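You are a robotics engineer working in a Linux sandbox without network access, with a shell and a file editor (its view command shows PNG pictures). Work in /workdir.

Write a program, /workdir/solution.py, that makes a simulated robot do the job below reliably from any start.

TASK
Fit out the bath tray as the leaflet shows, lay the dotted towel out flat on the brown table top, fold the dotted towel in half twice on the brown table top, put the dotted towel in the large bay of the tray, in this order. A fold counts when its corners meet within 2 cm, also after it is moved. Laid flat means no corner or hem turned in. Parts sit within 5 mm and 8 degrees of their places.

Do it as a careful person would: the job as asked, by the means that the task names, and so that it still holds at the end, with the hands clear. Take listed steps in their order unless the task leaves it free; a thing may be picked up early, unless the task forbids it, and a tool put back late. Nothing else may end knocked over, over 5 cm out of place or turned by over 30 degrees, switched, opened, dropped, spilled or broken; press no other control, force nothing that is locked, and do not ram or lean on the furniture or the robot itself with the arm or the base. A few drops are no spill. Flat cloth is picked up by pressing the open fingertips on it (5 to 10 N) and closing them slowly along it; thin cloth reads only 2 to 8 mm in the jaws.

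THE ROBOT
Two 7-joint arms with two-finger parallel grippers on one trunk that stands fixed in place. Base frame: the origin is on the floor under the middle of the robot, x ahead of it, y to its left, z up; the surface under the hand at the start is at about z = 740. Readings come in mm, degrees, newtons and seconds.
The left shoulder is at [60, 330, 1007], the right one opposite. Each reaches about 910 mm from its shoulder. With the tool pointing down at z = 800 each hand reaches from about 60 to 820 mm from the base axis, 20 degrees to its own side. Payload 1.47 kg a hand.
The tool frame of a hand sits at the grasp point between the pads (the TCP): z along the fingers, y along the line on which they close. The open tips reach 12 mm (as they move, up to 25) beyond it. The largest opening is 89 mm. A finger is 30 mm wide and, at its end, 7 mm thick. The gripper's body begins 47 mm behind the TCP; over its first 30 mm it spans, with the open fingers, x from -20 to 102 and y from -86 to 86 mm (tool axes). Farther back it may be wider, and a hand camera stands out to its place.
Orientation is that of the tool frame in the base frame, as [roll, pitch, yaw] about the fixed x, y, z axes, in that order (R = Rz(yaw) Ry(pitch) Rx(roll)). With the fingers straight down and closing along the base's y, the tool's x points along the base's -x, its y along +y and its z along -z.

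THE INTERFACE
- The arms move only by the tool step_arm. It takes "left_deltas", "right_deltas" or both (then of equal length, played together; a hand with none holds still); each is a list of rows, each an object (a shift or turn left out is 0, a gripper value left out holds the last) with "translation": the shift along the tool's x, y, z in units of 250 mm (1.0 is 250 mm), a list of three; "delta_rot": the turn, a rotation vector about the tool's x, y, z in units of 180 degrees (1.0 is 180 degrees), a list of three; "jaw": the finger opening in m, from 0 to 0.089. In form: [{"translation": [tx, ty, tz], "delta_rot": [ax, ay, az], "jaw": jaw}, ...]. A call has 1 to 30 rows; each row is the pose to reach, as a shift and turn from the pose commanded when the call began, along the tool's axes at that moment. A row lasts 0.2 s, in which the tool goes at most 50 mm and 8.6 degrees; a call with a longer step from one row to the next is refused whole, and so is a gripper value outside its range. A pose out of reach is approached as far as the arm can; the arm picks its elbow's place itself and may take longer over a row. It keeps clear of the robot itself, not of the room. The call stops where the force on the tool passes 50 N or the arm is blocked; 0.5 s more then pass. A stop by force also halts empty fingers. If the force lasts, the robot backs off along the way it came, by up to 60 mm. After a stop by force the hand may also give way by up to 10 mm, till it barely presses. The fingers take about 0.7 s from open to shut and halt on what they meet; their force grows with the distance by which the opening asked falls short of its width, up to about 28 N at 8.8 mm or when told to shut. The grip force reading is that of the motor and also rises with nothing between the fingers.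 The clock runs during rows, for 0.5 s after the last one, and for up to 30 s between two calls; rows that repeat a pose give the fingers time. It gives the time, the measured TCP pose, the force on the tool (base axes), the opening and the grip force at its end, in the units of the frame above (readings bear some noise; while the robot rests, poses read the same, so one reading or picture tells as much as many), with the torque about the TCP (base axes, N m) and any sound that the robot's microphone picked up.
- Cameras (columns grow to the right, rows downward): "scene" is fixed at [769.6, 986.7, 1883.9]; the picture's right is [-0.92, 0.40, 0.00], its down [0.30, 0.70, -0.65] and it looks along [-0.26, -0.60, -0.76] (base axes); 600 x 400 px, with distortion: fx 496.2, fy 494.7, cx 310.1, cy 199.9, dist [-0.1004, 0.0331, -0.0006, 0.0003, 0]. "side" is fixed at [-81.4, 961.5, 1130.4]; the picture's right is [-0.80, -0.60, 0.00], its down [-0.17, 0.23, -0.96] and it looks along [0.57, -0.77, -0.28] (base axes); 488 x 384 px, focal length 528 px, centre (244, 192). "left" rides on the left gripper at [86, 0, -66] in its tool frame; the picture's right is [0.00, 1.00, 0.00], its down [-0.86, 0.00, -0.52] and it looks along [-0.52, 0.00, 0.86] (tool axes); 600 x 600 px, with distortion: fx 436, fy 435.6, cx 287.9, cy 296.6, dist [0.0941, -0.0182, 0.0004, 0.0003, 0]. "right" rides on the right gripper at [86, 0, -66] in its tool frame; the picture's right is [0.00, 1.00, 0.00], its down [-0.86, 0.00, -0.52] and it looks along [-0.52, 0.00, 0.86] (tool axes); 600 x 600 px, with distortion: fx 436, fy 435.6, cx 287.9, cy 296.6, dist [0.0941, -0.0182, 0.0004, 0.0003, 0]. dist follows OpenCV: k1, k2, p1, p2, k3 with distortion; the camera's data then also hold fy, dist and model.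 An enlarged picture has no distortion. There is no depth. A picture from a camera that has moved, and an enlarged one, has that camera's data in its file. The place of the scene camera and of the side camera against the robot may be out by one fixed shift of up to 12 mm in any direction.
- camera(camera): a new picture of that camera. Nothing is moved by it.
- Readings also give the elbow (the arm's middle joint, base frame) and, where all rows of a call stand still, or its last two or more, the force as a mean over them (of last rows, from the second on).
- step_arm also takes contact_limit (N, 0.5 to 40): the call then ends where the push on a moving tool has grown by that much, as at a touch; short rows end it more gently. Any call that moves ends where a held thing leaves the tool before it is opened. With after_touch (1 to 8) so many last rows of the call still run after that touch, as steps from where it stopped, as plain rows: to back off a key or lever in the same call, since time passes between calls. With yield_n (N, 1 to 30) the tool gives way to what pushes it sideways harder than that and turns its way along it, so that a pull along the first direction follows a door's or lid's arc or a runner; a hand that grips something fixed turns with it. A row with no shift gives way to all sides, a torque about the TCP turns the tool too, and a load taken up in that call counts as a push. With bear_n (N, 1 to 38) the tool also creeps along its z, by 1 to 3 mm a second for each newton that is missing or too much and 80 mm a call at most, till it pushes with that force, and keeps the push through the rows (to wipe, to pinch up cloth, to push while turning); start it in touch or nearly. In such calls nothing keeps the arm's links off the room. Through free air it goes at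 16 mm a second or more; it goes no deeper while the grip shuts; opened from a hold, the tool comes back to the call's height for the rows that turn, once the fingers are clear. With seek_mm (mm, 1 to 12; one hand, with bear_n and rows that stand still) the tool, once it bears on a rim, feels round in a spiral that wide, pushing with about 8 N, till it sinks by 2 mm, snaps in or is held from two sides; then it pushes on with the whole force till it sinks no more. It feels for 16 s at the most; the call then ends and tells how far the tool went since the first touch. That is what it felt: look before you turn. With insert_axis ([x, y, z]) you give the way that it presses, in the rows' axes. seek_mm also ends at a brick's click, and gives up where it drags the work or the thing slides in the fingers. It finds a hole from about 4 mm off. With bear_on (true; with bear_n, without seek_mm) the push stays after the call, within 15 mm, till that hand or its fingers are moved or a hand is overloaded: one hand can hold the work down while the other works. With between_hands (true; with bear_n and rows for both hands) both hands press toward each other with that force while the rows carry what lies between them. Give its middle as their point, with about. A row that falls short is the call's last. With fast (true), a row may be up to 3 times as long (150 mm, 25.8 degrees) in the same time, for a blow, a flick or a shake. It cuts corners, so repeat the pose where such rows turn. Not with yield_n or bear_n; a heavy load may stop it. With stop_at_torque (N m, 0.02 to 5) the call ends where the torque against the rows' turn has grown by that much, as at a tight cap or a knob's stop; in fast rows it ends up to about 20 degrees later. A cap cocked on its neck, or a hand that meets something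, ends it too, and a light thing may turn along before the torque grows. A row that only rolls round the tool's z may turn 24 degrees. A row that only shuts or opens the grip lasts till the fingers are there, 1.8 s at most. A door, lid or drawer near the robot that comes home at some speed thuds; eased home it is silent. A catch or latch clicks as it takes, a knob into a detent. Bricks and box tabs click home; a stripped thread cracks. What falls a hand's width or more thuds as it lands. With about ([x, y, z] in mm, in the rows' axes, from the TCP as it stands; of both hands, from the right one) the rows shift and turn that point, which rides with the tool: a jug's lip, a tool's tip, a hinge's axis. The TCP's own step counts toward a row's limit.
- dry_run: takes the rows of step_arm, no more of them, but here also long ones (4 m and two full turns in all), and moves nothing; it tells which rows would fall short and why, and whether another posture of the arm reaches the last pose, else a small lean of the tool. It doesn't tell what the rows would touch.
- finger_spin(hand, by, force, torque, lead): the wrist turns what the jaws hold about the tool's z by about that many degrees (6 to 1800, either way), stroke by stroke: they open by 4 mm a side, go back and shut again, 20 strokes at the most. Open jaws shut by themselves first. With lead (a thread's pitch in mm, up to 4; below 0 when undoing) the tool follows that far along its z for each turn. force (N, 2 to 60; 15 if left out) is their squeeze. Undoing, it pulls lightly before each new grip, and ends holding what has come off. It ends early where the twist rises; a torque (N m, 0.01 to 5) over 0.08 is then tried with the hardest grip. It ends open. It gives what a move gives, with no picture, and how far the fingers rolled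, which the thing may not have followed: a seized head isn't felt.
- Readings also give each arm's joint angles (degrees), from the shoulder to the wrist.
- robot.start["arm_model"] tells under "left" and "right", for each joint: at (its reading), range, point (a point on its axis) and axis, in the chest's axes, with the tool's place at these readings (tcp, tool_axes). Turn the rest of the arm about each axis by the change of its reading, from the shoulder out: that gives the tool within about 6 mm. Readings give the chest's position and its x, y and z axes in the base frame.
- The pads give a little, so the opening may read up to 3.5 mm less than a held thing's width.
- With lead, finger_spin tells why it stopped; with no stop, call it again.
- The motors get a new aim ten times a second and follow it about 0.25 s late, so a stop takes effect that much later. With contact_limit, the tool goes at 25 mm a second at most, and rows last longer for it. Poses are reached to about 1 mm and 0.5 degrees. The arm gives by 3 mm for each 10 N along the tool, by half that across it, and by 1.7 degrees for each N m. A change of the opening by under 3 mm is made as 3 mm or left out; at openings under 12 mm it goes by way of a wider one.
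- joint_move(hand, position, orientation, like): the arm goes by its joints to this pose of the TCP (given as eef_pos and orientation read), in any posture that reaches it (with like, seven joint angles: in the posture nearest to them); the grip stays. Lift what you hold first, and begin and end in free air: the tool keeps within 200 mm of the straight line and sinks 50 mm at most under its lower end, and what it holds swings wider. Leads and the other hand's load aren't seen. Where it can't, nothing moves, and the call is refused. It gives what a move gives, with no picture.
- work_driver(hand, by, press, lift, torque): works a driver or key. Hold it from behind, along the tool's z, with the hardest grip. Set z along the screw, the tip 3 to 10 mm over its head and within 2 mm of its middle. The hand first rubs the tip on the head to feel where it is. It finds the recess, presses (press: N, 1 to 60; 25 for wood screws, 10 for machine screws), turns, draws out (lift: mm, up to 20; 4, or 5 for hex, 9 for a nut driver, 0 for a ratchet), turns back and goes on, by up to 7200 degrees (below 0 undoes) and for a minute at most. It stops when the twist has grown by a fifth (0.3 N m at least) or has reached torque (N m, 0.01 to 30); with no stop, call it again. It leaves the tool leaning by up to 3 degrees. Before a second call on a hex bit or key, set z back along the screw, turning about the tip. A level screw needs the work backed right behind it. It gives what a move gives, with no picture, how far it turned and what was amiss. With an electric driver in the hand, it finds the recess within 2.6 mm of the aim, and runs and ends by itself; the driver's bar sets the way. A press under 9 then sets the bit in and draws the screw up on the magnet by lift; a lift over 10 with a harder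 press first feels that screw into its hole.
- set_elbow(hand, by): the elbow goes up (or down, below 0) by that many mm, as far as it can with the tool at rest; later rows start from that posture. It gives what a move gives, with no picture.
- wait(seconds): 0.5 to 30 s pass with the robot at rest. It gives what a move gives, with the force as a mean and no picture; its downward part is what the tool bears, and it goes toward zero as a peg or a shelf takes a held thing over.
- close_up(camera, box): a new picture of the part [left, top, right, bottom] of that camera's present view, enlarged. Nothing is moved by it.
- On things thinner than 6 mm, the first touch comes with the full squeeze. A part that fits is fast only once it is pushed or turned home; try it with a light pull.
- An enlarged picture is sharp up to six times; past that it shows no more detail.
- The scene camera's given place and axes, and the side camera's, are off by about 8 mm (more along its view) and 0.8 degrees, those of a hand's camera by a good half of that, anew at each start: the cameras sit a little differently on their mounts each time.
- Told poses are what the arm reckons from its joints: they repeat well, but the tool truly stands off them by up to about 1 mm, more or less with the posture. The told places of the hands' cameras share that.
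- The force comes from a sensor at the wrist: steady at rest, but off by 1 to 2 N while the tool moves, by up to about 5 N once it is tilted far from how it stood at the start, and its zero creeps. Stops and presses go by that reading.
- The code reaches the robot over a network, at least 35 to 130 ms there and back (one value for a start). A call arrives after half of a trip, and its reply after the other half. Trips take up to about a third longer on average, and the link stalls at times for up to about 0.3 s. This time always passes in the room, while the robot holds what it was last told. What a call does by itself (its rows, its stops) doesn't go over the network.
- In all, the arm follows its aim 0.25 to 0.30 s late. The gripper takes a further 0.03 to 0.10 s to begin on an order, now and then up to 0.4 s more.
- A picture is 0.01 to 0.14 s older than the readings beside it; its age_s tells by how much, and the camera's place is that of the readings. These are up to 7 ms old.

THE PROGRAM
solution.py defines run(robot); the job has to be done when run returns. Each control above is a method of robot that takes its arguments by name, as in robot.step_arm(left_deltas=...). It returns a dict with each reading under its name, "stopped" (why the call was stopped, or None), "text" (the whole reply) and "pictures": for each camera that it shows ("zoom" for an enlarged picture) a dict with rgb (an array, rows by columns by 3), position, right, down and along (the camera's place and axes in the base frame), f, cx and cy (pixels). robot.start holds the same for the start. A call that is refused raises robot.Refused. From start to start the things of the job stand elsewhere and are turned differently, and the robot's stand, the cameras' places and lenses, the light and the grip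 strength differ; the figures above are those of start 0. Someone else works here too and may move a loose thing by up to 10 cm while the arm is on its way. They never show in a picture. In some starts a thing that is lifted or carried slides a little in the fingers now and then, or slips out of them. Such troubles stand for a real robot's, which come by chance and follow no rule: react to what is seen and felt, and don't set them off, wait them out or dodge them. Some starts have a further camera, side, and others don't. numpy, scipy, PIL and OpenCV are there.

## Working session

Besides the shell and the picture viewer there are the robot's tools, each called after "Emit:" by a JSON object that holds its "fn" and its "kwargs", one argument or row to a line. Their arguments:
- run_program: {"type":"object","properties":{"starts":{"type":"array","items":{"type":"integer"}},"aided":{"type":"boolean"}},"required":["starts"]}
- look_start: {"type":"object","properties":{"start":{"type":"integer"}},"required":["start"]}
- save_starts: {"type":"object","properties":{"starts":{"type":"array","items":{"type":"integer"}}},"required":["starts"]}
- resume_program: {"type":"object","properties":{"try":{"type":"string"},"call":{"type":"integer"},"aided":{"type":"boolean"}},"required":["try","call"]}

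Start 0 reads:
time_s: 0.0
left_eef_pos: [460.2, 270.8, 1031.4]
left_orientation: [-180.0, 0.0, 180.0]
left_contact_force: [0.0, 0.0, 0.0]
left_torque: [0.0, 0.0, 0.0]
left_gripper_width: 88.7
left_finger_force: 0.0
left_joint angles: [34.9, -15.8, -23.5, 121.2, -6.5, 73.4, -165.9]
left_elbow: [45.0, 365.8, 1302.0]
right_eef_pos: [533.5, -45.8, 1041.2]
right_orientation: [-180.0, 0.0, 180.0]
right_contact_force: [0.0, 0.0, 0.0]
right_torque: [0.0, 0.0, 0.0]
right_gripper_width: 88.7
right_finger_force: 0.1
right_joint angles: [5.2, 16.7, 30.9, 86.2, -8.6, 79.5, -143.3]
right_elbow: [183.9, -292.0, 1274.9]
chest position: [0.2, 0.1, 1007.1]
chest axes: [[1.0, 0.0, 0.0], [0.0, 1.0, 0.0], [0.0, 0.0, 1.0]]
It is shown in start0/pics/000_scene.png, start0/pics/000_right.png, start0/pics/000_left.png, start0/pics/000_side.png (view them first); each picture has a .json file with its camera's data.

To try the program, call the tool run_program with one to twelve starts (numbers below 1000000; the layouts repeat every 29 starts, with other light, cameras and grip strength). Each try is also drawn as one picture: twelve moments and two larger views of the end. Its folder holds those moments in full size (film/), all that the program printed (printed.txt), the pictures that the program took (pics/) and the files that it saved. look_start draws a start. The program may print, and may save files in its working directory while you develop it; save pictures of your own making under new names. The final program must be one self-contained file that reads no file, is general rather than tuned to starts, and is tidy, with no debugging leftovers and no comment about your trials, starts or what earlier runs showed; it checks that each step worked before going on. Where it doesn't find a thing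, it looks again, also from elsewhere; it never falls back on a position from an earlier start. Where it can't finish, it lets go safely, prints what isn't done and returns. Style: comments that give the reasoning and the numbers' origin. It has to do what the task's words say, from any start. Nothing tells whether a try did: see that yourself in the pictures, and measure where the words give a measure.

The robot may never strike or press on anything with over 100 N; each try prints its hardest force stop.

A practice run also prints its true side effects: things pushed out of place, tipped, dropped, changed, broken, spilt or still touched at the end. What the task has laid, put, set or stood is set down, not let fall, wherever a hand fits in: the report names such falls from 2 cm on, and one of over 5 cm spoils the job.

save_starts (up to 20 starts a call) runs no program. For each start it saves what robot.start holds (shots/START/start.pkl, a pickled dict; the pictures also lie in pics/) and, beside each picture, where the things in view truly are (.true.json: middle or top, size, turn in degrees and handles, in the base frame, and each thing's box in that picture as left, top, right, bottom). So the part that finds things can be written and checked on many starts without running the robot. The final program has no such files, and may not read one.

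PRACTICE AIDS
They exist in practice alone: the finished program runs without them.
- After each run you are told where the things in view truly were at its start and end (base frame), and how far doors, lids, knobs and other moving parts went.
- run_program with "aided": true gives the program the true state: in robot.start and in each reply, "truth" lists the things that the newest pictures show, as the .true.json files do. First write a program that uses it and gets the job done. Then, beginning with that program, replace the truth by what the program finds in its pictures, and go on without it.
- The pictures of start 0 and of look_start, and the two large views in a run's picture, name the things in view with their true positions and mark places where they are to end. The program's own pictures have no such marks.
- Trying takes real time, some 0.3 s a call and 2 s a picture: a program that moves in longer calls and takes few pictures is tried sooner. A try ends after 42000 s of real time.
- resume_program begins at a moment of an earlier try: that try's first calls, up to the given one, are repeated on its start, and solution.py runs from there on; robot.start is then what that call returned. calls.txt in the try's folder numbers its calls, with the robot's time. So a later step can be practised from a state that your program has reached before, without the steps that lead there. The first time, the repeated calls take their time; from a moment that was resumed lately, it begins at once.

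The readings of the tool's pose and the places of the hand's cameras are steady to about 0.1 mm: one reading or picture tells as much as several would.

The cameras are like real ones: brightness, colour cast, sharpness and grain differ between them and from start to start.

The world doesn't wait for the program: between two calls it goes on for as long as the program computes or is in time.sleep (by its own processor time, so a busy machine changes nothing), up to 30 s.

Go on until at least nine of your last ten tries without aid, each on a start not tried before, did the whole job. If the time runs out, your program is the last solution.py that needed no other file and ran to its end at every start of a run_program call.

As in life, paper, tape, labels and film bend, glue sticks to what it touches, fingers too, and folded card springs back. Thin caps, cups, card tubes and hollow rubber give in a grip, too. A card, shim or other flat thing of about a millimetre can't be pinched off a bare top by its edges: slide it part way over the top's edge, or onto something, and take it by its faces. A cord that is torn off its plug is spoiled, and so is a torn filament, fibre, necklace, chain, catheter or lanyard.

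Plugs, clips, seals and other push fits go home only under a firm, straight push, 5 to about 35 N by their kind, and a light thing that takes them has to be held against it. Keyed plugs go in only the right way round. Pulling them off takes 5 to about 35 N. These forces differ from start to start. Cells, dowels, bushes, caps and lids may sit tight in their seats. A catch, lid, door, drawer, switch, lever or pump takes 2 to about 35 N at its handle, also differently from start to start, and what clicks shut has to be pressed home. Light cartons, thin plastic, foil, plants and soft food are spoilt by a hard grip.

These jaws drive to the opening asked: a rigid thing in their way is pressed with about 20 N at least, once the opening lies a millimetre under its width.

```bash
cd /workdir && ls -laR . | head -50 && cat start0/pics/*.json | head -150; nproc; free -g; python3 -c "import cv2, numpy, scipy; print(cv2.__version__, numpy.__version__, scipy.__version__)"; python3 --version
```

```text
.:
total 16
drwxr-xr-x  4 agent agent 4096 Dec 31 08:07 .
drwxr-xr-x 22 root  root  4096 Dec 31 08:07 ..
drwxr-xr-x  2 agent agent 4096 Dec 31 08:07 pics
drwxr-xr-x  3 agent agent 4096 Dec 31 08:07 start0

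./pics:
total 8
drwxr-xr-x 2 agent agent 4096 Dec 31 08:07 .
drwxr-xr-x 4 agent agent 4096 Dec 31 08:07 ..

./start0:
total 12
drwxr-xr-x 3 agent agent 4096 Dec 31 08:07 .
drwxr-xr-x 4 agent agent 4096 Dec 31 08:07 ..
drwxr-xr-x 2 agent agent 4096 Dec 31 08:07 pics

./start0/pics:
total 1728
drwxr-xr-x 2 agent agent   4096 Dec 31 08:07 .
drwxr-xr-x 3 agent agent   4096 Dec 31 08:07 ..
-rw-r--r-- 1 agent agent    271 Jan  1  1970 000_left.json
-rw-r--r-- 1 agent agent 514051 Jan  1  1970 000_left.png
-rw-r--r-- 1 agent agent    271 Jan  1  1970 000_right.json
-rw-r--r-- 1 agent agent 568050 Jan  1  1970 000_right.png
-rw-r--r-- 1 agent agent    272 Jan  1  1970 000_scene.json
-rw-r--r-- 1 agent agent 349000 Jan  1  1970 000_scene.png
-rw-r--r-- 1 agent agent    195 Jan  1  1970 000_side.json
-rw-r--r-- 1 agent agent 306304 Jan  1  1970 000_side.png
{"position": [374.0, 270.9, 1097.1], "right": [0.0011, 1.0, 0.0008], "down": [0.8561, -0.0013, 0.5169], "along": [0.5169, 0.0001, -0.8561], "f": 436.0, "cx": 287.9, "cy": 296.6, "fy": 435.6, "dist": [0.0941, -0.0182, 0.0004, 0.0003, 0], "model": "radial", "age_s": 0.045}{"position": [447.1, -45.9, 1106.6], "right": [-0.0001, 1.0, 0.0011], "down": [0.8559, -0.0005, 0.5172], "along": [0.5172, 0.001, -0.8559], "f": 436.0, "cx": 287.9, "cy": 296.6, "fy": 435.6, "dist": [0.0941, -0.0182, 0.0004, 0.0003, 0], "model": "radial", "age_s": 0.036}{"position": [769.6, 986.7, 1883.9], "right": [-0.9163, 0.4005, 0.0], "down": [0.3042, 0.696, -0.6504], "along": [-0.2605, -0.596, -0.7596], "f": 496.2, "cx": 310.1, "cy": 199.9, "fy": 494.7, "dist": [-0.1004, 0.0331, -0.0006, 0.0003, 0], "model": "radial", "age_s": 0.08}{"position": [-81.4, 961.5, 1130.4], "right": [-0.8008, -0.5989, 0.0], "down": [-0.17, 0.2273, -0.9589], "along": [0.5743, -0.7679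, -0.2839], "f": 527.5, "cx": 244.0, "cy": 192.0, "age_s": 0.052}2
               total        used        free      shared  buff/cache   available
Mem:               3           0           3           0           0           3
Swap:              0           0           0
4.12.0 2.3.5 1.16.1
Python 3.13.15
```

View /workdir/start0/pics/000_scene.png

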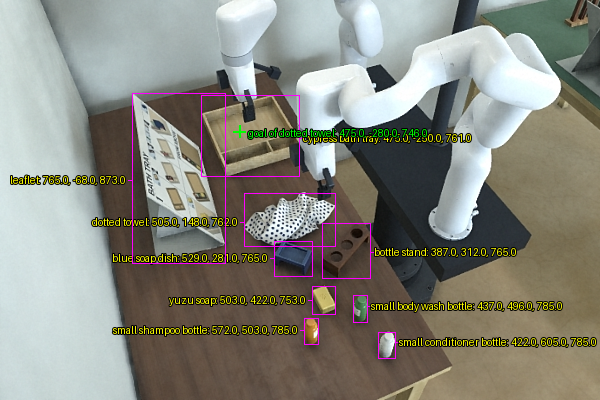

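View /workdir/start0/pics/000_right.png

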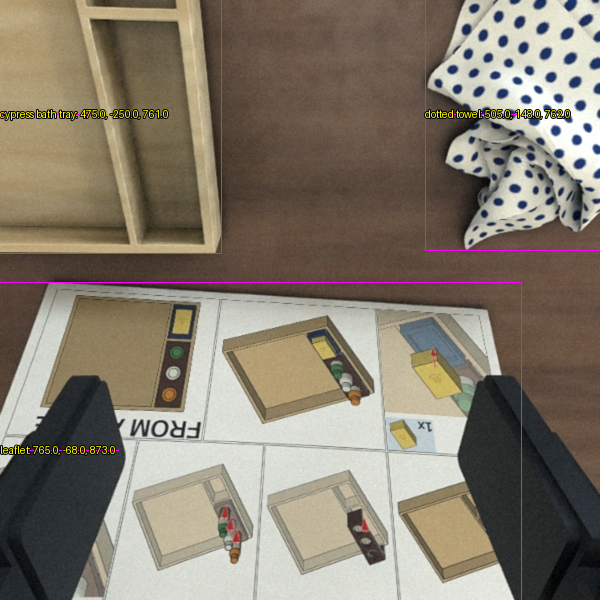

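View /workdir/start0/pics/000_left.png

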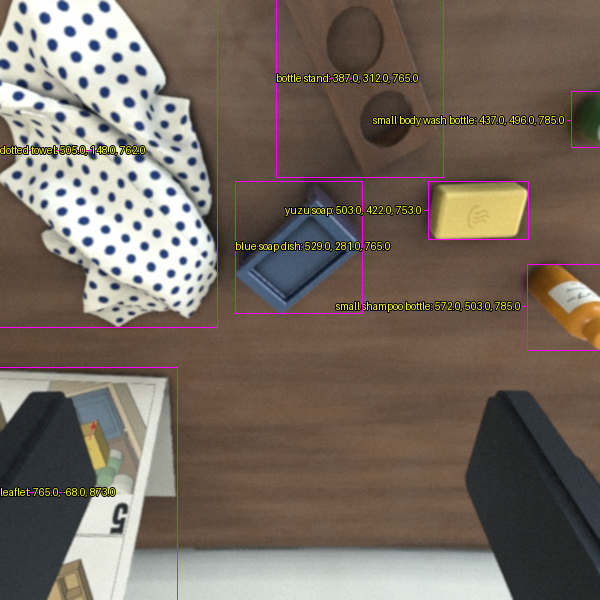

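View /workdir/start0/pics/000_side.png

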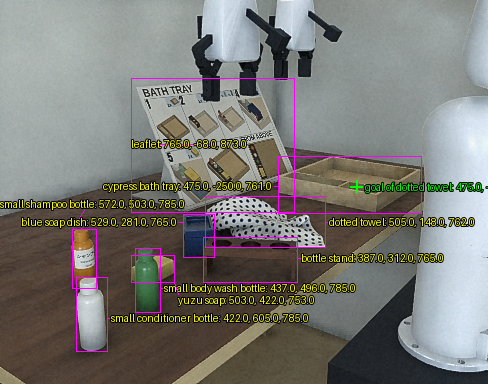

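Emit:
{"fn": "save_starts", "kwargs": {
  "starts": [0,1,2,3,4,5,6,7,8,9,10,11,12,13,14,15,16,17,18,19]
}}

```text
shots/0: start.pkl, pics/000_scene.true.json, pics/000_right.true.json, pics/000_left.true.json, pics/000_side.true.json
shots/1: start.pkl, pics/000_scene.true.json, pics/000_right.true.json, pics/000_left.true.json, pics/000_side.true.json
shots/2: start.pkl, pics/000_scene.true.json, pics/000_right.true.json, pics/000_left.true.json, pics/000_side.true.json
shots/3: start.pkl, pics/000_scene.true.json, pics/000_right.true.json, pics/000_left.true.json, pics/000_side.true.json
shots/4: start.pkl, pics/000_scene.true.json, pics/000_right.true.json, pics/000_left.true.json, pics/000_side.true.json
shots/5: start.pkl, pics/000_scene.true.json, pics/000_right.true.json, pics/000_left.true.json, pics/000_side.true.json
shots/6: start.pkl, pics/000_scene.true.json, pics/000_right.true.json, pics/000_left.true.json, pics/000_side.true.json
shots/7: start.pkl, pics/000_scene.true.json, pics/000_right.true.json, pics/000_left.true.json, pics/000_side.true.json
shots/8: start.pkl, pics/000_scene.true.json, pics/000_right.true.json, pics/000_left.true.json, pics/000_side.true.json
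shots/9: start.pkl, pics/000_scene.true.json, pics/000_right.true.json, pics/000_left.true.json, pics/000_side.true.json
shots/10: start.pkl, pics/000_scene.true.json, pics/000_right.true.json, pics/000_left.true.json, pics/000_side.true.json
shots/11: start.pkl, pics/000_scene.true.json, pics/000_right.true.json, pics/000_left.true.json, pics/000_side.true.json
shots/12: start.pkl, pics/000_scene.true.json, pics/000_right.true.json, pics/000_left.true.json, pics/000_side.true.json
shots/13: start.pkl, pics/000_scene.true.json, pics/000_right.true.json, pics/000_left.true.json, pics/000_side.true.json
shots/14: start.pkl, pics/000_scene.true.json, pics/000_right.true.json, pics/000_left.true.json, pics/000_side.true.json
shots/15: start.pkl, pics/000_scene.true.json, pics/000_right.true.json, pics/000_left.true.json, pics/000_side.true.json
shots/16: start.pkl, pics/000_scene.true.json, pics/000_right.true.json, pics/000_left.true.json, pics/000_side.true.json
shots/17: start.pkl, pics/000_scene.true.json, pics/000_right.true.json, pics/000_left.true.json, pics/000_side.true.json
shots/18: start.pkl, pics/000_scene.true.json, pics/000_right.true.json, pics/000_left.true.json, pics/000_side.true.json
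shots/19: start.pkl, pics/000_scene.true.json, pics/000_right.true.json, pics/000_left.true.json, pics/000_side.true.json
```

```bash
cd /workdir && ls shots/0 shots/0/pics; cat shots/0/pics/000_scene.true.json; echo; python3 -c "
import pickle
s=pickle.load(open('shots/0/start.pkl','rb'))
for k,v in s.items():
    if k=='pictures':
        for c,p in v.items(): print(c,{a:(b if a!='rgb' else b.shape) for a,b in p.items()})
    else: print(k,':',v)
"
```

```text
shots/0:
pics
start.pkl

shots/0/pics:
000_left.json
000_left.png
000_left.true.json
000_right.json
000_right.png
000_right.true.json
000_scene.json
000_scene.png
000_scene.true.json
000_side.json
000_side.png
000_side.true.json
{"time_s": 0.0, "things": [{"name": "bottle stand", "centre": [387.0, 312.0, 765.0], "size": [52.0, 149.0, 50.0], "yaw": 120.0, "tilt": 0, "foot_top_z": [740.0, 790.0], "box": [322, 223, 370, 278]}, {"name": "small shampoo bottle", "centre": [572.0, 503.0, 785.0], "size": [32.0, 32.0, 90.0], "yaw": -98.0, "tilt": 0, "foot_top_z": [740.0, 830.0], "box": [304, 318, 318, 344]}, {"name": "small conditioner bottle", "centre": [422.0, 605.0, 785.0], "size": [32.0, 32.0, 90.0], "yaw": 71.0, "tilt": 0, "foot_top_z": [740.0, 830.0], "box": [378, 332, 395, 358]}, {"name": "small body wash bottle", "centre": [437.0, 496.0, 785.0], "size": [32.0, 32.0, 90.0], "yaw": 69.0, "tilt": 0, "foot_top_z": [740.0, 830.0], "box": [353, 295, 367, 322]}, {"name": "blue soap dish", "centre": [529.0, 281.0, 765.0], "size": [52.0, 87.0, 50.0], "yaw": 45.0, "tilt": 0, "foot_top_z": [740.0, 790.0], "box": [274, 241, 312, 276]}, {"name": "yuzu soap", "centre": [503.0, 422.0, 753.0], "size": [38.0, 63.0, 26.0], "yaw": 2.0, "tilt": 0, "foot_top_z": [740.0, 766.0], "box": [312, 286, 335, 314]}, {"name": "dotted towel",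 "centre": [505.0, 148.0, 762.0], "corners": [[340.0, 139.0, 741.0], [406.0, 71.0, 744.0], [618.0, 114.0, 748.0], [560.0, 210.0, 750.0]], "top_z": 807.0, "own_corners": [[503.0, 128.0, 741.0], [618.0, 114.0, 748.0], [429.0, 98.0, 772.0], [340.0, 139.0, 741.0]], "lies_open": 0.22, "box": [244, 193, 335, 246]}, {"name": "brown table top", "top": [640.0, 50.0, 740.0], "size": [1290.0, 690.0], "yaw": -90.0}, {"name": "large bay of the tray", "top": [475.0, -280.0, 746.0], "size": [208.0, 243.0], "yaw": -90.0}, {"name": "leaflet", "centre": [765.0, -68.0, 873.0], "size": [420.0, 193.0, 265.0], "yaw": -94.0, "tilt": 0, "foot_top_z": [740.0, 1005.0], "box": [132, 93, 225, 263]}, {"name": "cypress bath tray", "centre": [475.0, -250.0, 761.0], "size": [286.0, 261.0, 42.0], "yaw": -90.0, "tilt": 0, "foot_top_z": [740.0, 782.0], "box": [201, 95, 299, 176]}]}
stopped : None
text : time_s: 0.0
left_eef_pos: [460.2, 270.8, 1031.4]
left_orientation: [-180.0, 0.0, 180.0]
left_contact_force: [0.0, 0.0, 0.0]
left_torque: [0.0, 0.0, 0.0]
left_gripper_width: 88.7
left_finger_force: 0.0
left_joint angles: [34.9, -15.8, -23.5, 121.2, -6.5, 73.4, -165.9]
left_elbow: [45.0, 365.8, 1302.0]
right_eef_pos: [533.5, -45.8, 1041.2]
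right_orientation: [-180.0, 0.0, 180.0]
right_contact_force: [0.0, 0.0, 0.0]
right_torque: [0.0, 0.0, 0.0]
right_gripper_width: 88.7
right_finger_force: 0.1
right_joint angles: [5.2, 16.7, 30.9, 86.2, -8.6, 79.5, -143.3]
right_elbow: [183.9, -292.0, 1274.9]
chest position: [0.2, 0.1, 1007.1]
chest axes: [[1.0, 0.0, 0.0], [0.0, 1.0, 0.0], [0.0, 0.0, 1.0]]
time_s : 0.0
left_eef_pos : [460.2, 270.8, 1031.4]
left_orientation : [-180.0, 0.0, 180.0]
left_contact_force : [0.0, 0.0, 0.0]
left_torque : [0.0, 0.0, 0.0]
left_gripper_width : 88.7
left_finger_force : 0.0
left_joint angles : [34.9, -15.8, -23.5, 121.2, -6.5, 73.4, -165.9]
left_elbow : [45.0, 365.8, 1302.0]
right_eef_pos : [533.5, -45.8, 1041.2]
right_orientation : [-180.0, 0.0, 180.0]
right_contact_force : [0.0, 0.0, 0.0]
right_torque : [0.0, 0.0, 0.0]
right_gripper_width : 88.7
right_finger_force : 0.1
right_joint angles : [5.2, 16.7, 30.9, 86.2, -8.6, 79.5, -143.3]
right_elbow : [183.9, -292.0, 1274.9]
chest position : [0.2, 0.1, 1007.1]
chest axes : [[1.0, 0.0, 0.0], [0.0, 1.0, 0.0], [0.0, 0.0, 1.0]]
scene {'position': array([ 769.6,  986.7, 1883.9]), 'right': array([-0.9163,  0.4005,  0.    ]), 'down': array([ 0.3042,  0.696 , -0.6504]), 'along': array([-0.2605, -0.596 , -0.7596]), 'f': 496.2, 'cx': 310.1, 'cy': 199.9, 'fy': 494.7, 'dist': array([-0.1004,  0.0331, -0.0006,  0.0003,  0.    ]), 'model': 'radial', 'age_s': 0.08, 'rgb': (400, 600, 3)}
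right {'position': array([ 447.1,  -45.9, 1106.6]), 'right': array([-1.0e-04,  1.0e+00,  1.1e-03]), 'down': array([ 8.559e-01, -5.000e-04,  5.172e-01]), 'along': array([ 0.5172,  0.001 , -0.8559]), 'f': 436.0, 'cx': 287.9, 'cy': 296.6, 'fy': 435.6, 'dist': array([ 0.0941, -0.0182,  0.0004,  0.0003,  0.    ]), 'model': 'radial', 'age_s': 0.036, 'rgb': (600, 600, 3)}
left {'position': array([ 374. ,  270.9, 1097.1]), 'right': array([1.1e-03, 1.0e+00, 8.0e-04]), 'down': array([ 0.8561, -0.0013,  0.5169]), 'along': array([ 5.169e-01,  1.000e-04, -8.561e-01]), 'f': 436.0, 'cx': 287.9, 'cy': 296.6, 'fy': 435.6, 'dist': array([ 0.0941, -0.0182,  0.0004,  0.0003,  0.    ]), 'model': 'radial', 'age_s': 0.045, 'rgb': (600, 600, 3)}
side {'position': array([ -81.4,  961.5, 1130.4]), 'right': array([-0.8008, -0.5989,  0.    ]), 'down': array([-0.17  ,  0.2273, -0.9589]), 'along': array([ 0.5743, -0.7679, -0.2839]), 'f': 527.5, 'cx': 244.0, 'cy': 192.0, 'age_s': 0.052, 'rgb': (384, 488, 3)}
arm_model : {'left': {'at': [34.93, -15.77, -23.46, 121.17, -6.48, 73.45, -165.92], 'range': [[-175.0, 175.0], [-116.0, 118.0], [-175.0, 175.0], [-3.0, 181.0], [-175.0, 175.0], [-95.0, 178.0], [-175.0, 175.0]], 'point': [[60.0, 330.0, 0.0], [60.0, 330.0, 0.0], [-5.3, 375.6, 282.0], [44.7, 366.2, 295.1], [386.5, 289.3, 271.3], [386.5, 289.3, 271.3], [460.2, 270.8, 174.3]], 'axis': [[0.0, 0.0, -1.0], [0.5725, 0.8199, 0.0], [0.2228, -0.1556, -0.9624], [0.2111, 0.9715, -0.1082], [-0.9297, 0.2337, 0.2848], [0.2438, 0.9698, -0.0001], [0.0, 0.0001, 1.0]], 'slides': [False, False, False, False, False, False, False], 'tcp': [460.2, 270.7, 24.5], 'tool_axes': [[-1.0, 0.0004, 0.0], [0.0005, 1.0, -0.0001], [0.0, -0.0001, -1.0]]}, 'right': {'at': [5.24, 16.7, 30.93, 86.16, -8.63, 79.51, -143.34], 'range': [[-175.0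, 175.0], [-116.0, 118.0], [-175.0, 175.0], [-3.0, 181.0], [-175.0, 175.0], [-95.0, 178.0], [-175.0, 175.0]], 'point': [[60.0, -330.0, 0.0], [60.0, -330.0, 0.0], [143.8, -322.3, 280.6], [184.3, -291.5, 267.7], [472.6, -91.4, 280.8], [472.6, -91.4, 280.8], [533.5, -46.0, 183.8]], 'axis': [[0.0, 0.0, 1.0], [-0.0912, 0.9958, 0.0], [0.2861, 0.0262, 0.9578], [-0.5686, 0.8093, 0.1477], [0.7887, 0.5873, -0.1817], [-0.5972, 0.8021, 0.0002], [0.0001, 0.0003, -1.0]], 'slides': [False, False, False, False, False, False, False], 'tcp': [533.5, -45.9, 34.0], 'tool_axes': [[-1.0, -0.0003, -0.0001], [-0.0003, 1.0, 0.0003], [0.0001, 0.0003, -1.0]]}}
```

```bash
cd /workdir && cat > /tmp/tab.py <<'E'
import json,glob,pickle,os
for s in sorted(int(d) for d in os.listdir('shots')):
    th={}
    for f in glob.glob(f'shots/{s}/pics/*.true.json'):
        for t in json.load(open(f))['things']: th[t['name']]=t
    st=pickle.load(open(f'shots/{s}/start.pkl','rb'))
    print('==',s,list(st['pictures']),st['left_eef_pos'],st['right_eef_pos'],st['chest position'],st['pictures']['scene']['position'], st['pictures']['scene']['rgb'].shape, st['pictures']['left']['rgb'].shape, st['pictures']['left']['f'])
    for n in sorted(th):
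        t=th[n]
        print('   ',n,t.get('centre',t.get('top')),t.get('size'),t.get('yaw'),t.get('own_corners',''),t.get('lies_open',''),t.get('top_z',''))
E
python3 /tmp/tab.py
```

```text
== 0 ['scene', 'right', 'left', 'side'] [460.2, 270.8, 1031.4] [533.5, -45.8, 1041.2] [0.2, 0.1, 1007.1] [ 769.6  986.7 1883.9] (400, 600, 3) (600, 600, 3) 436.0
    blue soap dish [529.0, 281.0, 765.0] [52.0, 87.0, 50.0] 45.0   
    bottle stand [387.0, 312.0, 765.0] [52.0, 149.0, 50.0] 120.0   
    brown table top [640.0, 50.0, 740.0] [1290.0, 690.0] -90.0   
    cypress bath tray [475.0, -250.0, 761.0] [286.0, 261.0, 42.0] -90.0   
    dotted towel [505.0, 148.0, 762.0] None None [[503.0, 128.0, 741.0], [618.0, 114.0, 748.0], [429.0, 98.0, 772.0], [340.0, 139.0, 741.0]] 0.22 807.0
    large bay of the tray [475.0, -280.0, 746.0] [208.0, 243.0] -90.0   
    leaflet [765.0, -68.0, 873.0] [420.0, 193.0, 265.0] -94.0   
    small body wash bottle [437.0, 496.0, 785.0] [32.0, 32.0, 90.0] 69.0   
    small conditioner bottle [422.0, 605.0, 785.0] [32.0, 32.0, 90.0] 71.0   
    small shampoo bottle [572.0, 503.0, 785.0] [32.0, 32.0, 90.0] -98.0   
    yuzu soap [503.0, 422.0, 753.0] [38.0, 63.0, 26.0] 2.0   
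== 1 ['scene', 'right', 'left', 'side'] [442.0, 299.4, 1034.9] [440.9, -140.9, 1056.5] [0.2, 0.1, 1006.9] [ 788.1 -536.3 1625.6] (400, 600, 3) (600, 600, 3) 436.0
    blue soap dish [559.0, 431.0, 765.0] [52.0, 87.0, 50.0] 43.0   
    bottle stand [475.0, 253.0, 765.0] [52.0, 149.0, 50.0] -164.0   
    brown table top [690.0, 0.0, 740.0] [1290.0, 690.0] -90.0   
    cypress bath tray [525.0, -300.0, 761.0] [286.0, 261.0, 42.0] -90.0   
    dotted towel [545.0, 60.0, 765.0] None None [[557.0, 73.0, 741.0], [678.0, 45.0, 750.0], [455.0, 60.0, 768.0], [382.0, 30.0, 742.0]] 0.22 805.0
    large bay of the tray [525.0, -330.0, 746.0] [208.0, 243.0] -90.0   
    small body wash bottle [469.0, 502.0, 785.0] [32.0, 32.0, 90.0] 176.0   
    small conditioner bottle [738.0, 443.0, 785.0] [32.0, 32.0, 90.0] 142.0   
    small shampoo bottle [657.0, 261.0, 785.0] [32.0, 32.0, 90.0] -13.0   
    yuzu soap [603.0, 196.0, 753.0] [38.0, 63.0, 26.0] -68.0   
== 2 ['scene', 'right', 'left', 'side'] [466.3, 329.4, 1011.1] [458.8, -60.8, 1024.8] [-0.1, -0.2, 1007.1] [ 724.8  789.8 1466.7] (400, 600, 3) (600, 600, 3) 436.0
    blue soap dish [708.0, 456.0, 765.0] [52.0, 87.0, 50.0] -17.0   
    bottle stand [430.0, 383.0, 765.0] [52.0, 149.0, 50.0] 119.0   
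    brown table top [540.0, 50.0, 740.0] [1290.0, 690.0] -90.0   
    cypress bath tray [375.0, -250.0, 761.0] [286.0, 261.0, 42.0] -90.0   
    dotted towel [379.0, 52.0, 763.0] None None [[408.0, 62.0, 741.0], [503.0, 31.0, 752.0], [308.0, -28.0, 781.0], [230.0, 4.0, 741.0]] 0.23 798.0
    large bay of the tray [375.0, -280.0, 746.0] [208.0, 243.0] -90.0   
    leaflet [717.0, 99.0, 873.0] [420.0, 193.0, 265.0] -87.0   
    small body wash bottle [322.0, 480.0, 785.0] [32.0, 32.0, 90.0] 105.0   
    small conditioner bottle [472.0, 263.0, 785.0] [32.0, 32.0, 90.0] 93.0   
    small shampoo bottle [240.0, 450.0, 785.0] [32.0, 32.0, 90.0] 43.0   
    yuzu soap [423.0, 525.0, 753.0] [38.0, 63.0, 26.0] -126.0   
== 3 ['scene', 'right', 'left', 'side'] [423.8, 186.9, 1039.6] [416.3, -201.4, 1092.4] [-0.2, -0.1, 1007.0] [ 188.5  788.6 1386.6] (400, 600, 3) (600, 600, 3) 436.0
    blue soap dish [579.0, 184.0, 765.0] [52.0, 87.0, 50.0] 110.0   
    bottle stand [371.0, 367.0, 765.0] [52.0, 149.0, 50.0] 0.0   
    brown table top [690.0, -50.0, 740.0] [1290.0, 690.0] -90.0   
    cypress bath tray [525.0, -350.0, 761.0] [286.0, 261.0, 42.0] -90.0   
    dotted towel [523.0, -21.0, 762.0] None None [[533.0, -8.0, 741.0], [640.0, -30.0, 746.0], [456.0, -50.0, 767.0], [397.0, -94.0, 741.0]] 0.21 801.0
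    large bay of the tray [525.0, -380.0, 746.0] [208.0, 243.0] -90.0   
    small body wash bottle [439.0, 326.0, 785.0] [32.0, 32.0, 90.0] 166.0   
    small conditioner bottle [598.0, 370.0, 785.0] [32.0, 32.0, 90.0] 101.0   
    small shampoo bottle [577.0, 270.0, 785.0] [32.0, 32.0, 90.0] 5.0   
    yuzu soap [670.0, 406.0, 753.0] [38.0, 63.0, 26.0] 116.0   
== 4 ['scene', 'right', 'left', 'side'] [529.2, 200.0, 988.3] [486.0, -280.4, 1018.6] [0.0, 0.2, 1007.1] [ 842.4 -545.3 1690.5] (400, 600, 3) (600, 600, 3) 436.0
    blue soap dish [656.0, 152.0, 765.0] [52.0, 87.0, 50.0] 83.0   
    bottle stand [465.0, 158.0, 765.0] [52.0, 149.0, 50.0] 16.0   
    brown table top [740.0, -100.0, 740.0] [1290.0, 690.0] -90.0   
    cypress bath tray [575.0, -400.0, 761.0] [286.0, 261.0, 42.0] -90.0   
    dotted towel [608.0, -66.0, 762.0] None None [[630.0, -52.0, 741.0], [735.0, -116.0, 747.0], [554.0, -17.0, 769.0], [448.0, -56.0, 741.0]] 0.2 809.0
    large bay of the tray [575.0, -430.0, 746.0] [208.0, 243.0] -90.0   
    small body wash bottle [483.0, 293.0, 785.0] [32.0, 32.0, 90.0] -110.0   
    small conditioner bottle [546.0, 96.0, 785.0] [32.0, 32.0, 90.0] -80.0   
    small shampoo bottle [661.0, 404.0, 785.0] [32.0, 32.0, 90.0] -16.0   
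    yuzu soap [650.0, 247.0, 753.0] [38.0, 63.0, 26.0] 53.0   
== 5 ['scene', 'right', 'left', 'side'] [460.8, 654.4, 1089.7] [418.5, -197.3, 1082.6] [-0.1, -0.2, 1007.2] [-801.5 1639.1 2013.2] (400, 600, 3) (600, 600, 3) 436.0
    blue soap dish [787.0, 185.0, 765.0] [52.0, 87.0, 50.0] 159.0   
    bottle stand [411.0, 204.0, 765.0] [52.0, 149.0, 50.0] 11.0   
    brown table top [690.0, -100.0, 740.0] [1290.0, 690.0] -90.0   
    cypress bath tray [525.0, -400.0, 761.0] [286.0, 261.0, 42.0] -90.0   
    dotted towel [601.0, -38.0, 762.0] None None [[603.0, -34.0, 741.0], [717.0, -81.0, 748.0], [509.0, -25.0, 756.0], [437.0, -36.0, 741.0]] 0.21 802.0
    large bay of the tray [525.0, -430.0, 746.0] [208.0, 243.0] -90.0   
    small body wash bottle [470.0, 394.0, 785.0] [32.0, 32.0, 90.0] -3.0   
    small conditioner bottle [750.0, 292.0, 785.0] [32.0, 32.0, 90.0] -127.0   
    small shampoo bottle [676.0, 238.0, 785.0] [32.0, 32.0, 90.0] 55.0   
    yuzu soap [544.0, 242.0, 753.0] [38.0, 63.0, 26.0] -62.0   
== 6 ['scene', 'right', 'left', 'side'] [493.3, 610.5, 1004.5] [413.7, -308.3, 1046.0] [-0.1, 0.1, 1007.1] [ 807.6  609.3 1755.8] (400, 600, 3) (600, 600, 3) 436.0
    blue soap dish [586.0, 311.0, 765.0] [52.0, 87.0, 50.0] -67.0   
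    bottle stand [536.0, 101.0, 765.0] [52.0, 149.0, 50.0] -159.0   
    brown table top [690.0, -150.0, 740.0] [1290.0, 690.0] -90.0   
    cypress bath tray [525.0, -450.0, 761.0] [286.0, 261.0, 42.0] -90.0   
    dotted towel [554.0, -69.0, 762.0] None None [[581.0, -65.0, 741.0], [678.0, -70.0, 751.0], [495.0, -84.0, 766.0], [406.0, -128.0, 742.0]] 0.22 808.0
    folded blue t-shirt [525.0, 930.0, 750.0] [189.0, 229.0, 21.0] -91.0   
    large bay of the tray [525.0, -480.0, 746.0] [208.0, 243.0] -90.0   
    small body wash bottle [432.0, 275.0, 785.0] [32.0, 32.0, 90.0] 84.0   
    small conditioner bottle [629.0, 18.0, 785.0] [32.0, 32.0, 90.0] 41.0   
    small shampoo bottle [421.0, 362.0, 785.0] [32.0, 32.0, 90.0] 38.0   
    yuzu soap [787.0, 86.0, 753.0] [38.0, 63.0, 26.0] 163.0   
== 7 ['scene', 'right', 'left', 'side'] [430.7, 170.4, 1077.0] [575.1, -279.7, 983.1] [0.0, 0.0, 1007.0] [ 155.5 -695.3 2008.4] (400, 600, 3) (600, 600, 3) 436.0
    blue soap dish [531.0, 209.0, 765.0] [52.0, 87.0, 50.0] 86.0   
    bottle stand [767.0, 445.0, 765.0] [52.0, 149.0, 50.0] 135.0   
    brown table top [740.0, -100.0, 740.0] [1290.0, 690.0] -90.0   
    cypress bath tray [575.0, -400.0, 761.0] [286.0, 261.0, 42.0] -90.0   
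    dotted towel [579.0, 29.0, 760.0] None None [[593.0, 45.0, 741.0], [706.0, -8.0, 757.0], [492.0, 23.0, 751.0], [407.0, 63.0, 743.0]] 0.24 796.0
    large bay of the tray [575.0, -430.0, 746.0] [208.0, 243.0] -90.0   
    leaflet [899.0, -186.0, 873.0] [420.0, 193.0, 265.0] -85.0   
    small body wash bottle [724.0, 132.0, 785.0] [32.0, 32.0, 90.0] 148.0   
    small conditioner bottle [629.0, 133.0, 785.0] [32.0, 32.0, 90.0] 141.0   
    small shampoo bottle [623.0, 425.0, 785.0] [32.0, 32.0, 90.0] -60.0   
    yuzu soap [486.0, 416.0, 753.0] [38.0, 63.0, 26.0] 162.0   
== 8 ['scene', 'right', 'left', 'side'] [329.0, 627.6, 1036.9] [442.9, -133.8, 1028.2] [0.1, -0.1, 1007.1] [ 422.9  883.2 1553. ] (400, 600, 3) (600, 600, 3) 436.0
    blue soap dish [714.0, 187.0, 765.0] [52.0, 87.0, 50.0] 42.0   
    bottle stand [500.0, 284.0, 765.0] [52.0, 149.0, 50.0] 146.0   
    brown table top [740.0, 0.0, 740.0] [1290.0, 690.0] -90.0   
    cypress bath tray [575.0, -300.0, 761.0] [286.0, 261.0, 42.0] -90.0   
    dotted towel [611.0, 74.0, 760.0] None None [[627.0, 71.0, 741.0], [716.0, 4.0, 750.0], [524.0, 58.0, 756.0], [457.0, 75.0, 741.0]] 0.23 803.0
    large bay of the tray [575.0, -330.0, 746.0] [208.0, 243.0] -90.0   
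    small body wash bottle [487.0, 169.0, 785.0] [32.0, 32.0, 90.0] 22.0   
    small conditioner bottle [461.0, 438.0, 785.0] [32.0, 32.0, 90.0] 30.0   
    small shampoo bottle [674.0, 411.0, 785.0] [32.0, 32.0, 90.0] 40.0   
    yuzu soap [811.0, 355.0, 753.0] [38.0, 63.0, 26.0] 67.0   
== 9 ['scene', 'right', 'left', 'side'] [312.4, 640.8, 1074.5] [448.2, -115.5, 993.0] [-0.0, 0.1, 1006.9] [ 351.7  967.8 1453.7] (400, 600, 3) (600, 600, 3) 436.0
    blue soap dish [733.0, 496.0, 765.0] [52.0, 87.0, 50.0] 137.0   
    bottle stand [690.0, 336.0, 765.0] [52.0, 149.0, 50.0] -25.0   
    brown table top [740.0, 0.0, 740.0] [1290.0, 690.0] -90.0   
    cypress bath tray [575.0, -300.0, 761.0] [286.0, 261.0, 42.0] -90.0   
    dotted towel [604.0, 110.0, 760.0] None None [[617.0, 116.0, 741.0], [714.0, 52.0, 746.0], [512.0, 114.0, 765.0], [446.0, 110.0, 741.0]] 0.22 798.0
    large bay of the tray [575.0, -330.0, 746.0] [208.0, 243.0] -90.0   
    leaflet [836.0, -131.0, 873.0] [420.0, 193.0, 265.0] -95.0   
    small body wash bottle [469.0, 172.0, 785.0] [32.0, 32.0, 90.0] 85.0   
    small conditioner bottle [474.0, 430.0, 785.0] [32.0, 32.0, 90.0] 16.0   
    small shampoo bottle [536.0, 220.0, 785.0] [32.0, 32.0, 90.0] 102.0   
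    yuzu soap [599.0, 505.0, 753.0] [38.0, 63.0, 26.0] 58.0   
== 10 ['scene', 'right', 'left', 'side'] [459.9, 656.1, 1024.0] [422.0, -189.8, 1061.2] [0.1, -0.2, 1006.9] [ -17.5  837.  1440.4] (400, 600, 3) (600, 600, 3) 436.0
    blue soap dish [747.0, 184.0, 765.0] [52.0, 87.0, 50.0] -18.0   
    bottle stand [406.0, 431.0, 765.0] [52.0, 149.0, 50.0] 99.0   
    brown table top [590.0, -100.0, 740.0] [1290.0, 690.0] -90.0   
    cypress bath tray [425.0, -400.0, 761.0] [286.0, 261.0, 42.0] -90.0   
    dotted towel [429.0, -46.0, 762.0] None None [[433.0, -50.0, 741.0], [547.0, -91.0, 749.0], [334.0, -64.0, 766.0], [267.0, -65.0, 741.0]] 0.23 803.0
    folded blue t-shirt [425.0, 980.0, 750.0] [189.0, 229.0, 21.0] -91.0   
    large bay of the tray [425.0, -430.0, 746.0] [208.0, 243.0] -90.0   
    leaflet [713.0, -130.0, 873.0] [420.0, 193.0, 265.0] -87.0   
    small body wash bottle [614.0, 226.0, 785.0] [32.0, 32.0, 90.0] 38.0   
    small conditioner bottle [367.0, 171.0, 785.0] [32.0, 32.0, 90.0] 108.0   
    small shampoo bottle [357.0, 284.0, 785.0] [32.0, 32.0, 90.0] -132.0   
    yuzu soap [534.0, 188.0, 753.0] [38.0, 63.0, 26.0] -9.0   
== 11 ['scene', 'right', 'left', 'side'] [427.0, 178.4, 1064.5] [432.9, -162.9, 1057.3] [0.0, 0.1, 1007.0] [ 310.6  756.6 1494. ] (400, 600, 3) (600, 600, 3) 436.0
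    blue soap dish [682.0, 416.0, 765.0] [52.0, 87.0, 50.0] 177.0   
    bottle stand [627.0, 204.0, 765.0] [52.0, 149.0, 50.0] 131.0   
    brown table top [740.0, -50.0, 740.0] [1290.0, 690.0] -90.0   
    cypress bath tray [575.0, -350.0, 761.0] [286.0, 261.0, 42.0] -90.0   
    dotted towel [607.0, -31.0, 764.0] None None [[638.0, -24.0, 741.0], [700.0, -104.0, 748.0], [512.0, -16.0, 771.0], [461.0, -7.0, 741.0]] 0.19 810.0
    large bay of the tray [575.0, -380.0, 746.0] [208.0, 243.0] -90.0   
    small body wash bottle [485.0, 423.0, 785.0] [32.0, 32.0, 90.0] 142.0   
    small conditioner bottle [763.0, 149.0, 785.0] [32.0, 32.0, 90.0] 34.0   
    small shampoo bottle [782.0, 295.0, 785.0] [32.0, 32.0, 90.0] 104.0   
    yuzu soap [579.0, 482.0, 753.0] [38.0, 63.0, 26.0] 63.0   
== 12 ['scene', 'right', 'left', 'side'] [329.3, 626.1, 1060.4] [446.1, -125.4, 1008.8] [0.0, 0.0, 1007.0] [ 203.8  596.  1740.3] (400, 600, 3) (600, 600, 3) 436.0
    blue soap dish [569.0, 394.0, 765.0] [52.0, 87.0, 50.0] -91.0   
    bottle stand [481.0, 245.0, 765.0] [52.0, 149.0, 50.0] 157.0   
    brown table top [740.0, 0.0, 740.0] [1290.0, 690.0] -90.0   
    cypress bath tray [575.0, -300.0, 761.0] [286.0, 261.0, 42.0] -90.0   
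    dotted towel [572.0, 38.0, 760.0] None None [[589.0, 49.0, 741.0], [694.0, 27.0, 744.0], [485.0, -11.0, 768.0], [413.0, -6.0, 742.0]] 0.22 796.0
    large bay of the tray [575.0, -330.0, 746.0] [208.0, 243.0] -90.0   
    small body wash bottle [796.0, 383.0, 785.0] [32.0, 32.0, 90.0] -74.0   
    small conditioner bottle [711.0, 260.0, 785.0] [32.0, 32.0, 90.0] -31.0   
    small shampoo bottle [471.0, 390.0, 785.0] [32.0, 32.0, 90.0] 9.0   
    yuzu soap [637.0, 216.0, 753.0] [38.0, 63.0, 26.0] -176.0   
== 13 ['scene', 'right', 'left', 'side'] [465.6, 649.8, 1065.0] [423.4, -187.7, 1073.0] [0.1, 0.0, 1007.1] [ 795.9  735.4 1711.8] (400, 600, 3) (600, 600, 3) 436.0
    blue soap dish [469.0, 259.0, 765.0] [52.0, 87.0, 50.0] -177.0   
    bottle stand [662.0, 353.0, 765.0] [52.0, 149.0, 50.0] -160.0   
    brown table top [740.0, -150.0, 740.0] [1290.0, 690.0] -90.0   
    cypress bath tray [575.0, -450.0, 761.0] [286.0, 261.0, 42.0] -90.0   
    dotted towel [604.0, -65.0, 761.0] None None [[624.0, -74.0, 741.0], [692.0, -156.0, 756.0], [509.0, -42.0, 750.0], [454.0, -7.0, 742.0]] 0.22 800.0
    folded blue t-shirt [575.0, 930.0, 750.0] [189.0, 229.0, 21.0] -91.0   
    large bay of the tray [575.0, -480.0, 746.0] [208.0, 243.0] -90.0   
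    small body wash bottle [566.0, 198.0, 785.0] [32.0, 32.0, 90.0] 85.0   
    small conditioner bottle [505.0, 346.0, 785.0] [32.0, 32.0, 90.0] 101.0   
    small shampoo bottle [632.0, 150.0, 785.0] [32.0, 32.0, 90.0] 17.0   
    yuzu soap [709.0, 31.0, 753.0] [38.0, 63.0, 26.0] -118.0   
== 14 ['scene', 'right', 'left', 'side'] [337.2, 619.4, 993.8] [427.7, -176.9, 1068.9] [0.1, 0.1, 1006.9] [ 435.4  792.1 1638.5] (400, 600, 3) (600, 600, 3) 436.0
    blue soap dish [463.0, 438.0, 765.0] [52.0, 87.0, 50.0] -133.0   
    bottle stand [423.0, 249.0, 765.0] [52.0, 149.0, 50.0] -146.0   
    brown table top [640.0, -50.0, 740.0] [1290.0, 690.0] -90.0   
    cypress bath tray [475.0, -350.0, 761.0] [286.0, 261.0, 42.0] -90.0   
    dotted towel [502.0, 15.0, 760.0] None None [[527.0, 22.0, 741.0], [618.0, -38.0, 748.0], [395.0, 24.0, 756.0], [334.0, 52.0, 741.0]] 0.24 800.0
    large bay of the tray [475.0, -380.0, 746.0] [208.0, 243.0] -90.0   
    small body wash bottle [535.0, 246.0, 785.0] [32.0, 32.0, 90.0] 42.0   
    small conditioner bottle [706.0, 352.0, 785.0] [32.0, 32.0, 90.0] 52.0   
    small shampoo bottle [602.0, 292.0, 785.0] [32.0, 32.0, 90.0] -131.0   
    yuzu soap [547.0, 156.0, 753.0] [38.0, 63.0, 26.0] 16.0   
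== 15 ['scene', 'right', 'left', 'side'] [320.5, 634.3, 1092.7] [433.2, -163.4, 1002.1] [0.1, -0.2, 1007.0] [ 381.2  984.3 1425.5] (400, 600, 3) (600, 600, 3) 436.0
    blue soap dish [696.0, 353.0, 765.0] [52.0, 87.0, 50.0] 69.0   
    bottle stand [554.0, 248.0, 765.0] [52.0, 149.0, 50.0] 1.0   
    brown table top [690.0, 0.0, 740.0] [1290.0, 690.0] -90.0   
    cypress bath tray [525.0, -300.0, 761.0] [286.0, 261.0, 42.0] -90.0   
    dotted towel [575.0, 34.0, 761.0] None None [[593.0, 33.0, 741.0], [662.0, -45.0, 744.0], [471.0, 23.0, 771.0], [419.0, 50.0, 742.0]] 0.22 807.0
    large bay of the tray [525.0, -330.0, 746.0] [208.0, 243.0] -90.0   
    small body wash bottle [663.0, 452.0, 785.0] [32.0, 32.0, 90.0] -42.0   
    small conditioner bottle [573.0, 454.0, 785.0] [32.0, 32.0, 90.0] -48.0   
    small shampoo bottle [398.0, 428.0, 785.0] [32.0, 32.0, 90.0] -31.0   
    yuzu soap [400.0, 212.0, 753.0] [38.0, 63.0, 26.0] -24.0   
== 16 ['scene', 'right', 'left', 'side'] [334.8, 621.5, 1072.8] [424.7, -185.8, 1070.8] [0.1, -0.1, 1007.1] [ 439.1  807.8 1616.6] (400, 600, 3) (600, 600, 3) 436.0
    blue soap dish [723.0, 251.0, 765.0] [52.0, 87.0, 50.0] -112.0   
    bottle stand [327.0, 305.0, 765.0] [52.0, 149.0, 50.0] -35.0   
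    brown table top [590.0, 0.0, 740.0] [1290.0, 690.0] -90.0   
    cypress bath tray [425.0, -300.0, 761.0] [286.0, 261.0, 42.0] -90.0   
    dotted towel [451.0, 15.0, 762.0] None None [[486.0, 4.0, 744.0], [555.0, -59.0, 754.0], [359.0, 4.0, 756.0], [300.0, 47.0, 741.0]] 0.22 799.0
    large bay of the tray [425.0, -330.0, 746.0] [208.0, 243.0] -90.0   
    leaflet [707.0, -90.0, 873.0] [420.0, 193.0, 265.0] -80.0   
    small body wash bottle [699.0, 339.0, 785.0] [32.0, 32.0, 90.0] -128.0   
    small conditioner bottle [515.0, 155.0, 785.0] [32.0, 32.0, 90.0] -93.0   
    small shampoo bottle [482.0, 505.0, 785.0] [32.0, 32.0, 90.0] 42.0   
    yuzu soap [686.0, 495.0, 753.0] [38.0, 63.0, 26.0] 144.0   
== 17 ['scene', 'right', 'left', 'side'] [510.9, 759.6, 987.7] [409.0, -216.0, 1052.2] [0.1, 0.1, 1007.0] [ 280.1 1050.4 1977.9] (400, 600, 3) (600, 600, 3) 436.0
    blue soap dish [686.0, 270.0, 765.0] [52.0, 87.0, 50.0] 168.0   
    bottle stand [513.0, 156.0, 765.0] [52.0, 149.0, 50.0] 82.0   
    brown table top [740.0, -50.0, 740.0] [1290.0, 690.0] -90.0   
    cypress bath tray [575.0, -350.0, 761.0] [286.0, 261.0, 42.0] -90.0   
    dotted towel [602.0, 6.0, 762.0] None None [[626.0, 10.0, 741.0], [705.0, -62.0, 746.0], [528.0, 41.0, 759.0], [441.0, 28.0, 741.0]] 0.21 815.0
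    folded blue t-shirt [575.0, 1030.0, 750.0] [189.0, 229.0, 21.0] -91.0   
    large bay of the tray [575.0, -380.0, 746.0] [208.0, 243.0] -90.0   
    small body wash bottle [694.0, 173.0, 785.0] [32.0, 32.0, 90.0] 105.0   
    small conditioner bottle [657.0, 393.0, 785.0] [32.0, 32.0, 90.0] 85.0   
    small shampoo bottle [758.0, 296.0, 785.0] [32.0, 32.0, 90.0] 21.0   
    yuzu soap [882.0, 335.0, 753.0] [38.0, 63.0, 26.0] -49.0   
== 18 ['scene', 'right', 'left', 'side'] [458.7, 196.4, 1069.5] [433.8, -161.0, 1007.9] [-0.0, -0.0, 1006.9] [ 803.8 -461.6 1685.1] (400, 600, 3) (600, 600, 3) 436.0
    blue soap dish [663.0, 318.0, 765.0] [52.0, 87.0, 50.0] 67.0   
    bottle stand [439.0, 316.0, 765.0] [52.0, 149.0, 50.0] -89.0   
    brown table top [690.0, 0.0, 740.0] [1290.0, 690.0] -90.0   
    cypress bath tray [525.0, -300.0, 761.0] [286.0, 261.0, 42.0] -90.0   
    dotted towel [564.0, 29.0, 760.0] None None [[571.0, 30.0, 741.0], [669.0, -25.0, 746.0], [464.0, 15.0, 760.0], [398.0, 48.0, 741.0]] 0.23 807.0
    large bay of the tray [525.0, -330.0, 746.0] [208.0, 243.0] -90.0   
    small body wash bottle [496.0, 414.0, 785.0] [32.0, 32.0, 90.0] 30.0   
    small conditioner bottle [429.0, 242.0, 785.0] [32.0, 32.0, 90.0] 57.0   
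    small shampoo bottle [423.0, 465.0, 785.0] [32.0, 32.0, 90.0] 150.0   
    yuzu soap [728.0, 462.0, 753.0] [38.0, 63.0, 26.0] -159.0   
== 19 ['scene', 'right', 'left', 'side'] [446.6, 672.0, 1032.5] [419.0, -197.6, 1090.0] [0.0, -0.3, 1006.8] [ 690.2  964.2 1491. ] (400, 600, 3) (600, 600, 3) 436.0
    blue soap dish [697.0, 240.0, 765.0] [52.0, 87.0, 50.0] -165.0   
    bottle stand [560.0, 264.0, 765.0] [52.0, 149.0, 50.0] 62.0   
    brown table top [740.0, -100.0, 740.0] [1290.0, 690.0] -90.0   
    cypress bath tray [575.0, -400.0, 761.0] [286.0, 261.0, 42.0] -90.0   
    dotted towel [615.0, 30.0, 760.0] None None [[628.0, 36.0, 741.0], [725.0, -12.0, 747.0], [557.0, 1.0, 755.0], [442.0, 10.0, 742.0]] 0.24 803.0
    folded blue t-shirt [575.0, 980.0, 750.0] [189.0, 229.0, 21.0] -91.0   
    large bay of the tray [575.0, -430.0, 746.0] [208.0, 243.0] -90.0   
    small body wash bottle [446.0, 312.0, 785.0] [32.0, 32.0, 90.0] 171.0   
    small conditioner bottle [756.0, 428.0, 785.0] [32.0, 32.0, 90.0] -168.0   
    small shampoo bottle [463.0, 110.0, 785.0] [32.0, 32.0, 90.0] -75.0   
    yuzu soap [610.0, 385.0, 753.0] [38.0, 63.0, 26.0] -116.0   
```

```bash
cd /workdir && mkdir -p /tmp/v && python3 -c "
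import pickle,numpy as np
from PIL import Image
ims=[pickle.load(open(f'shots/{s}/start.pkl','rb'))['pictures']['scene']['rgb'] for s in range(12)]
Image.fromarray(np.vstack([np.hstack(ims[i*3:i*3+3]) for i in range(4)])).save('/tmp/v/a.png')
"
```

```text
(no output)
```

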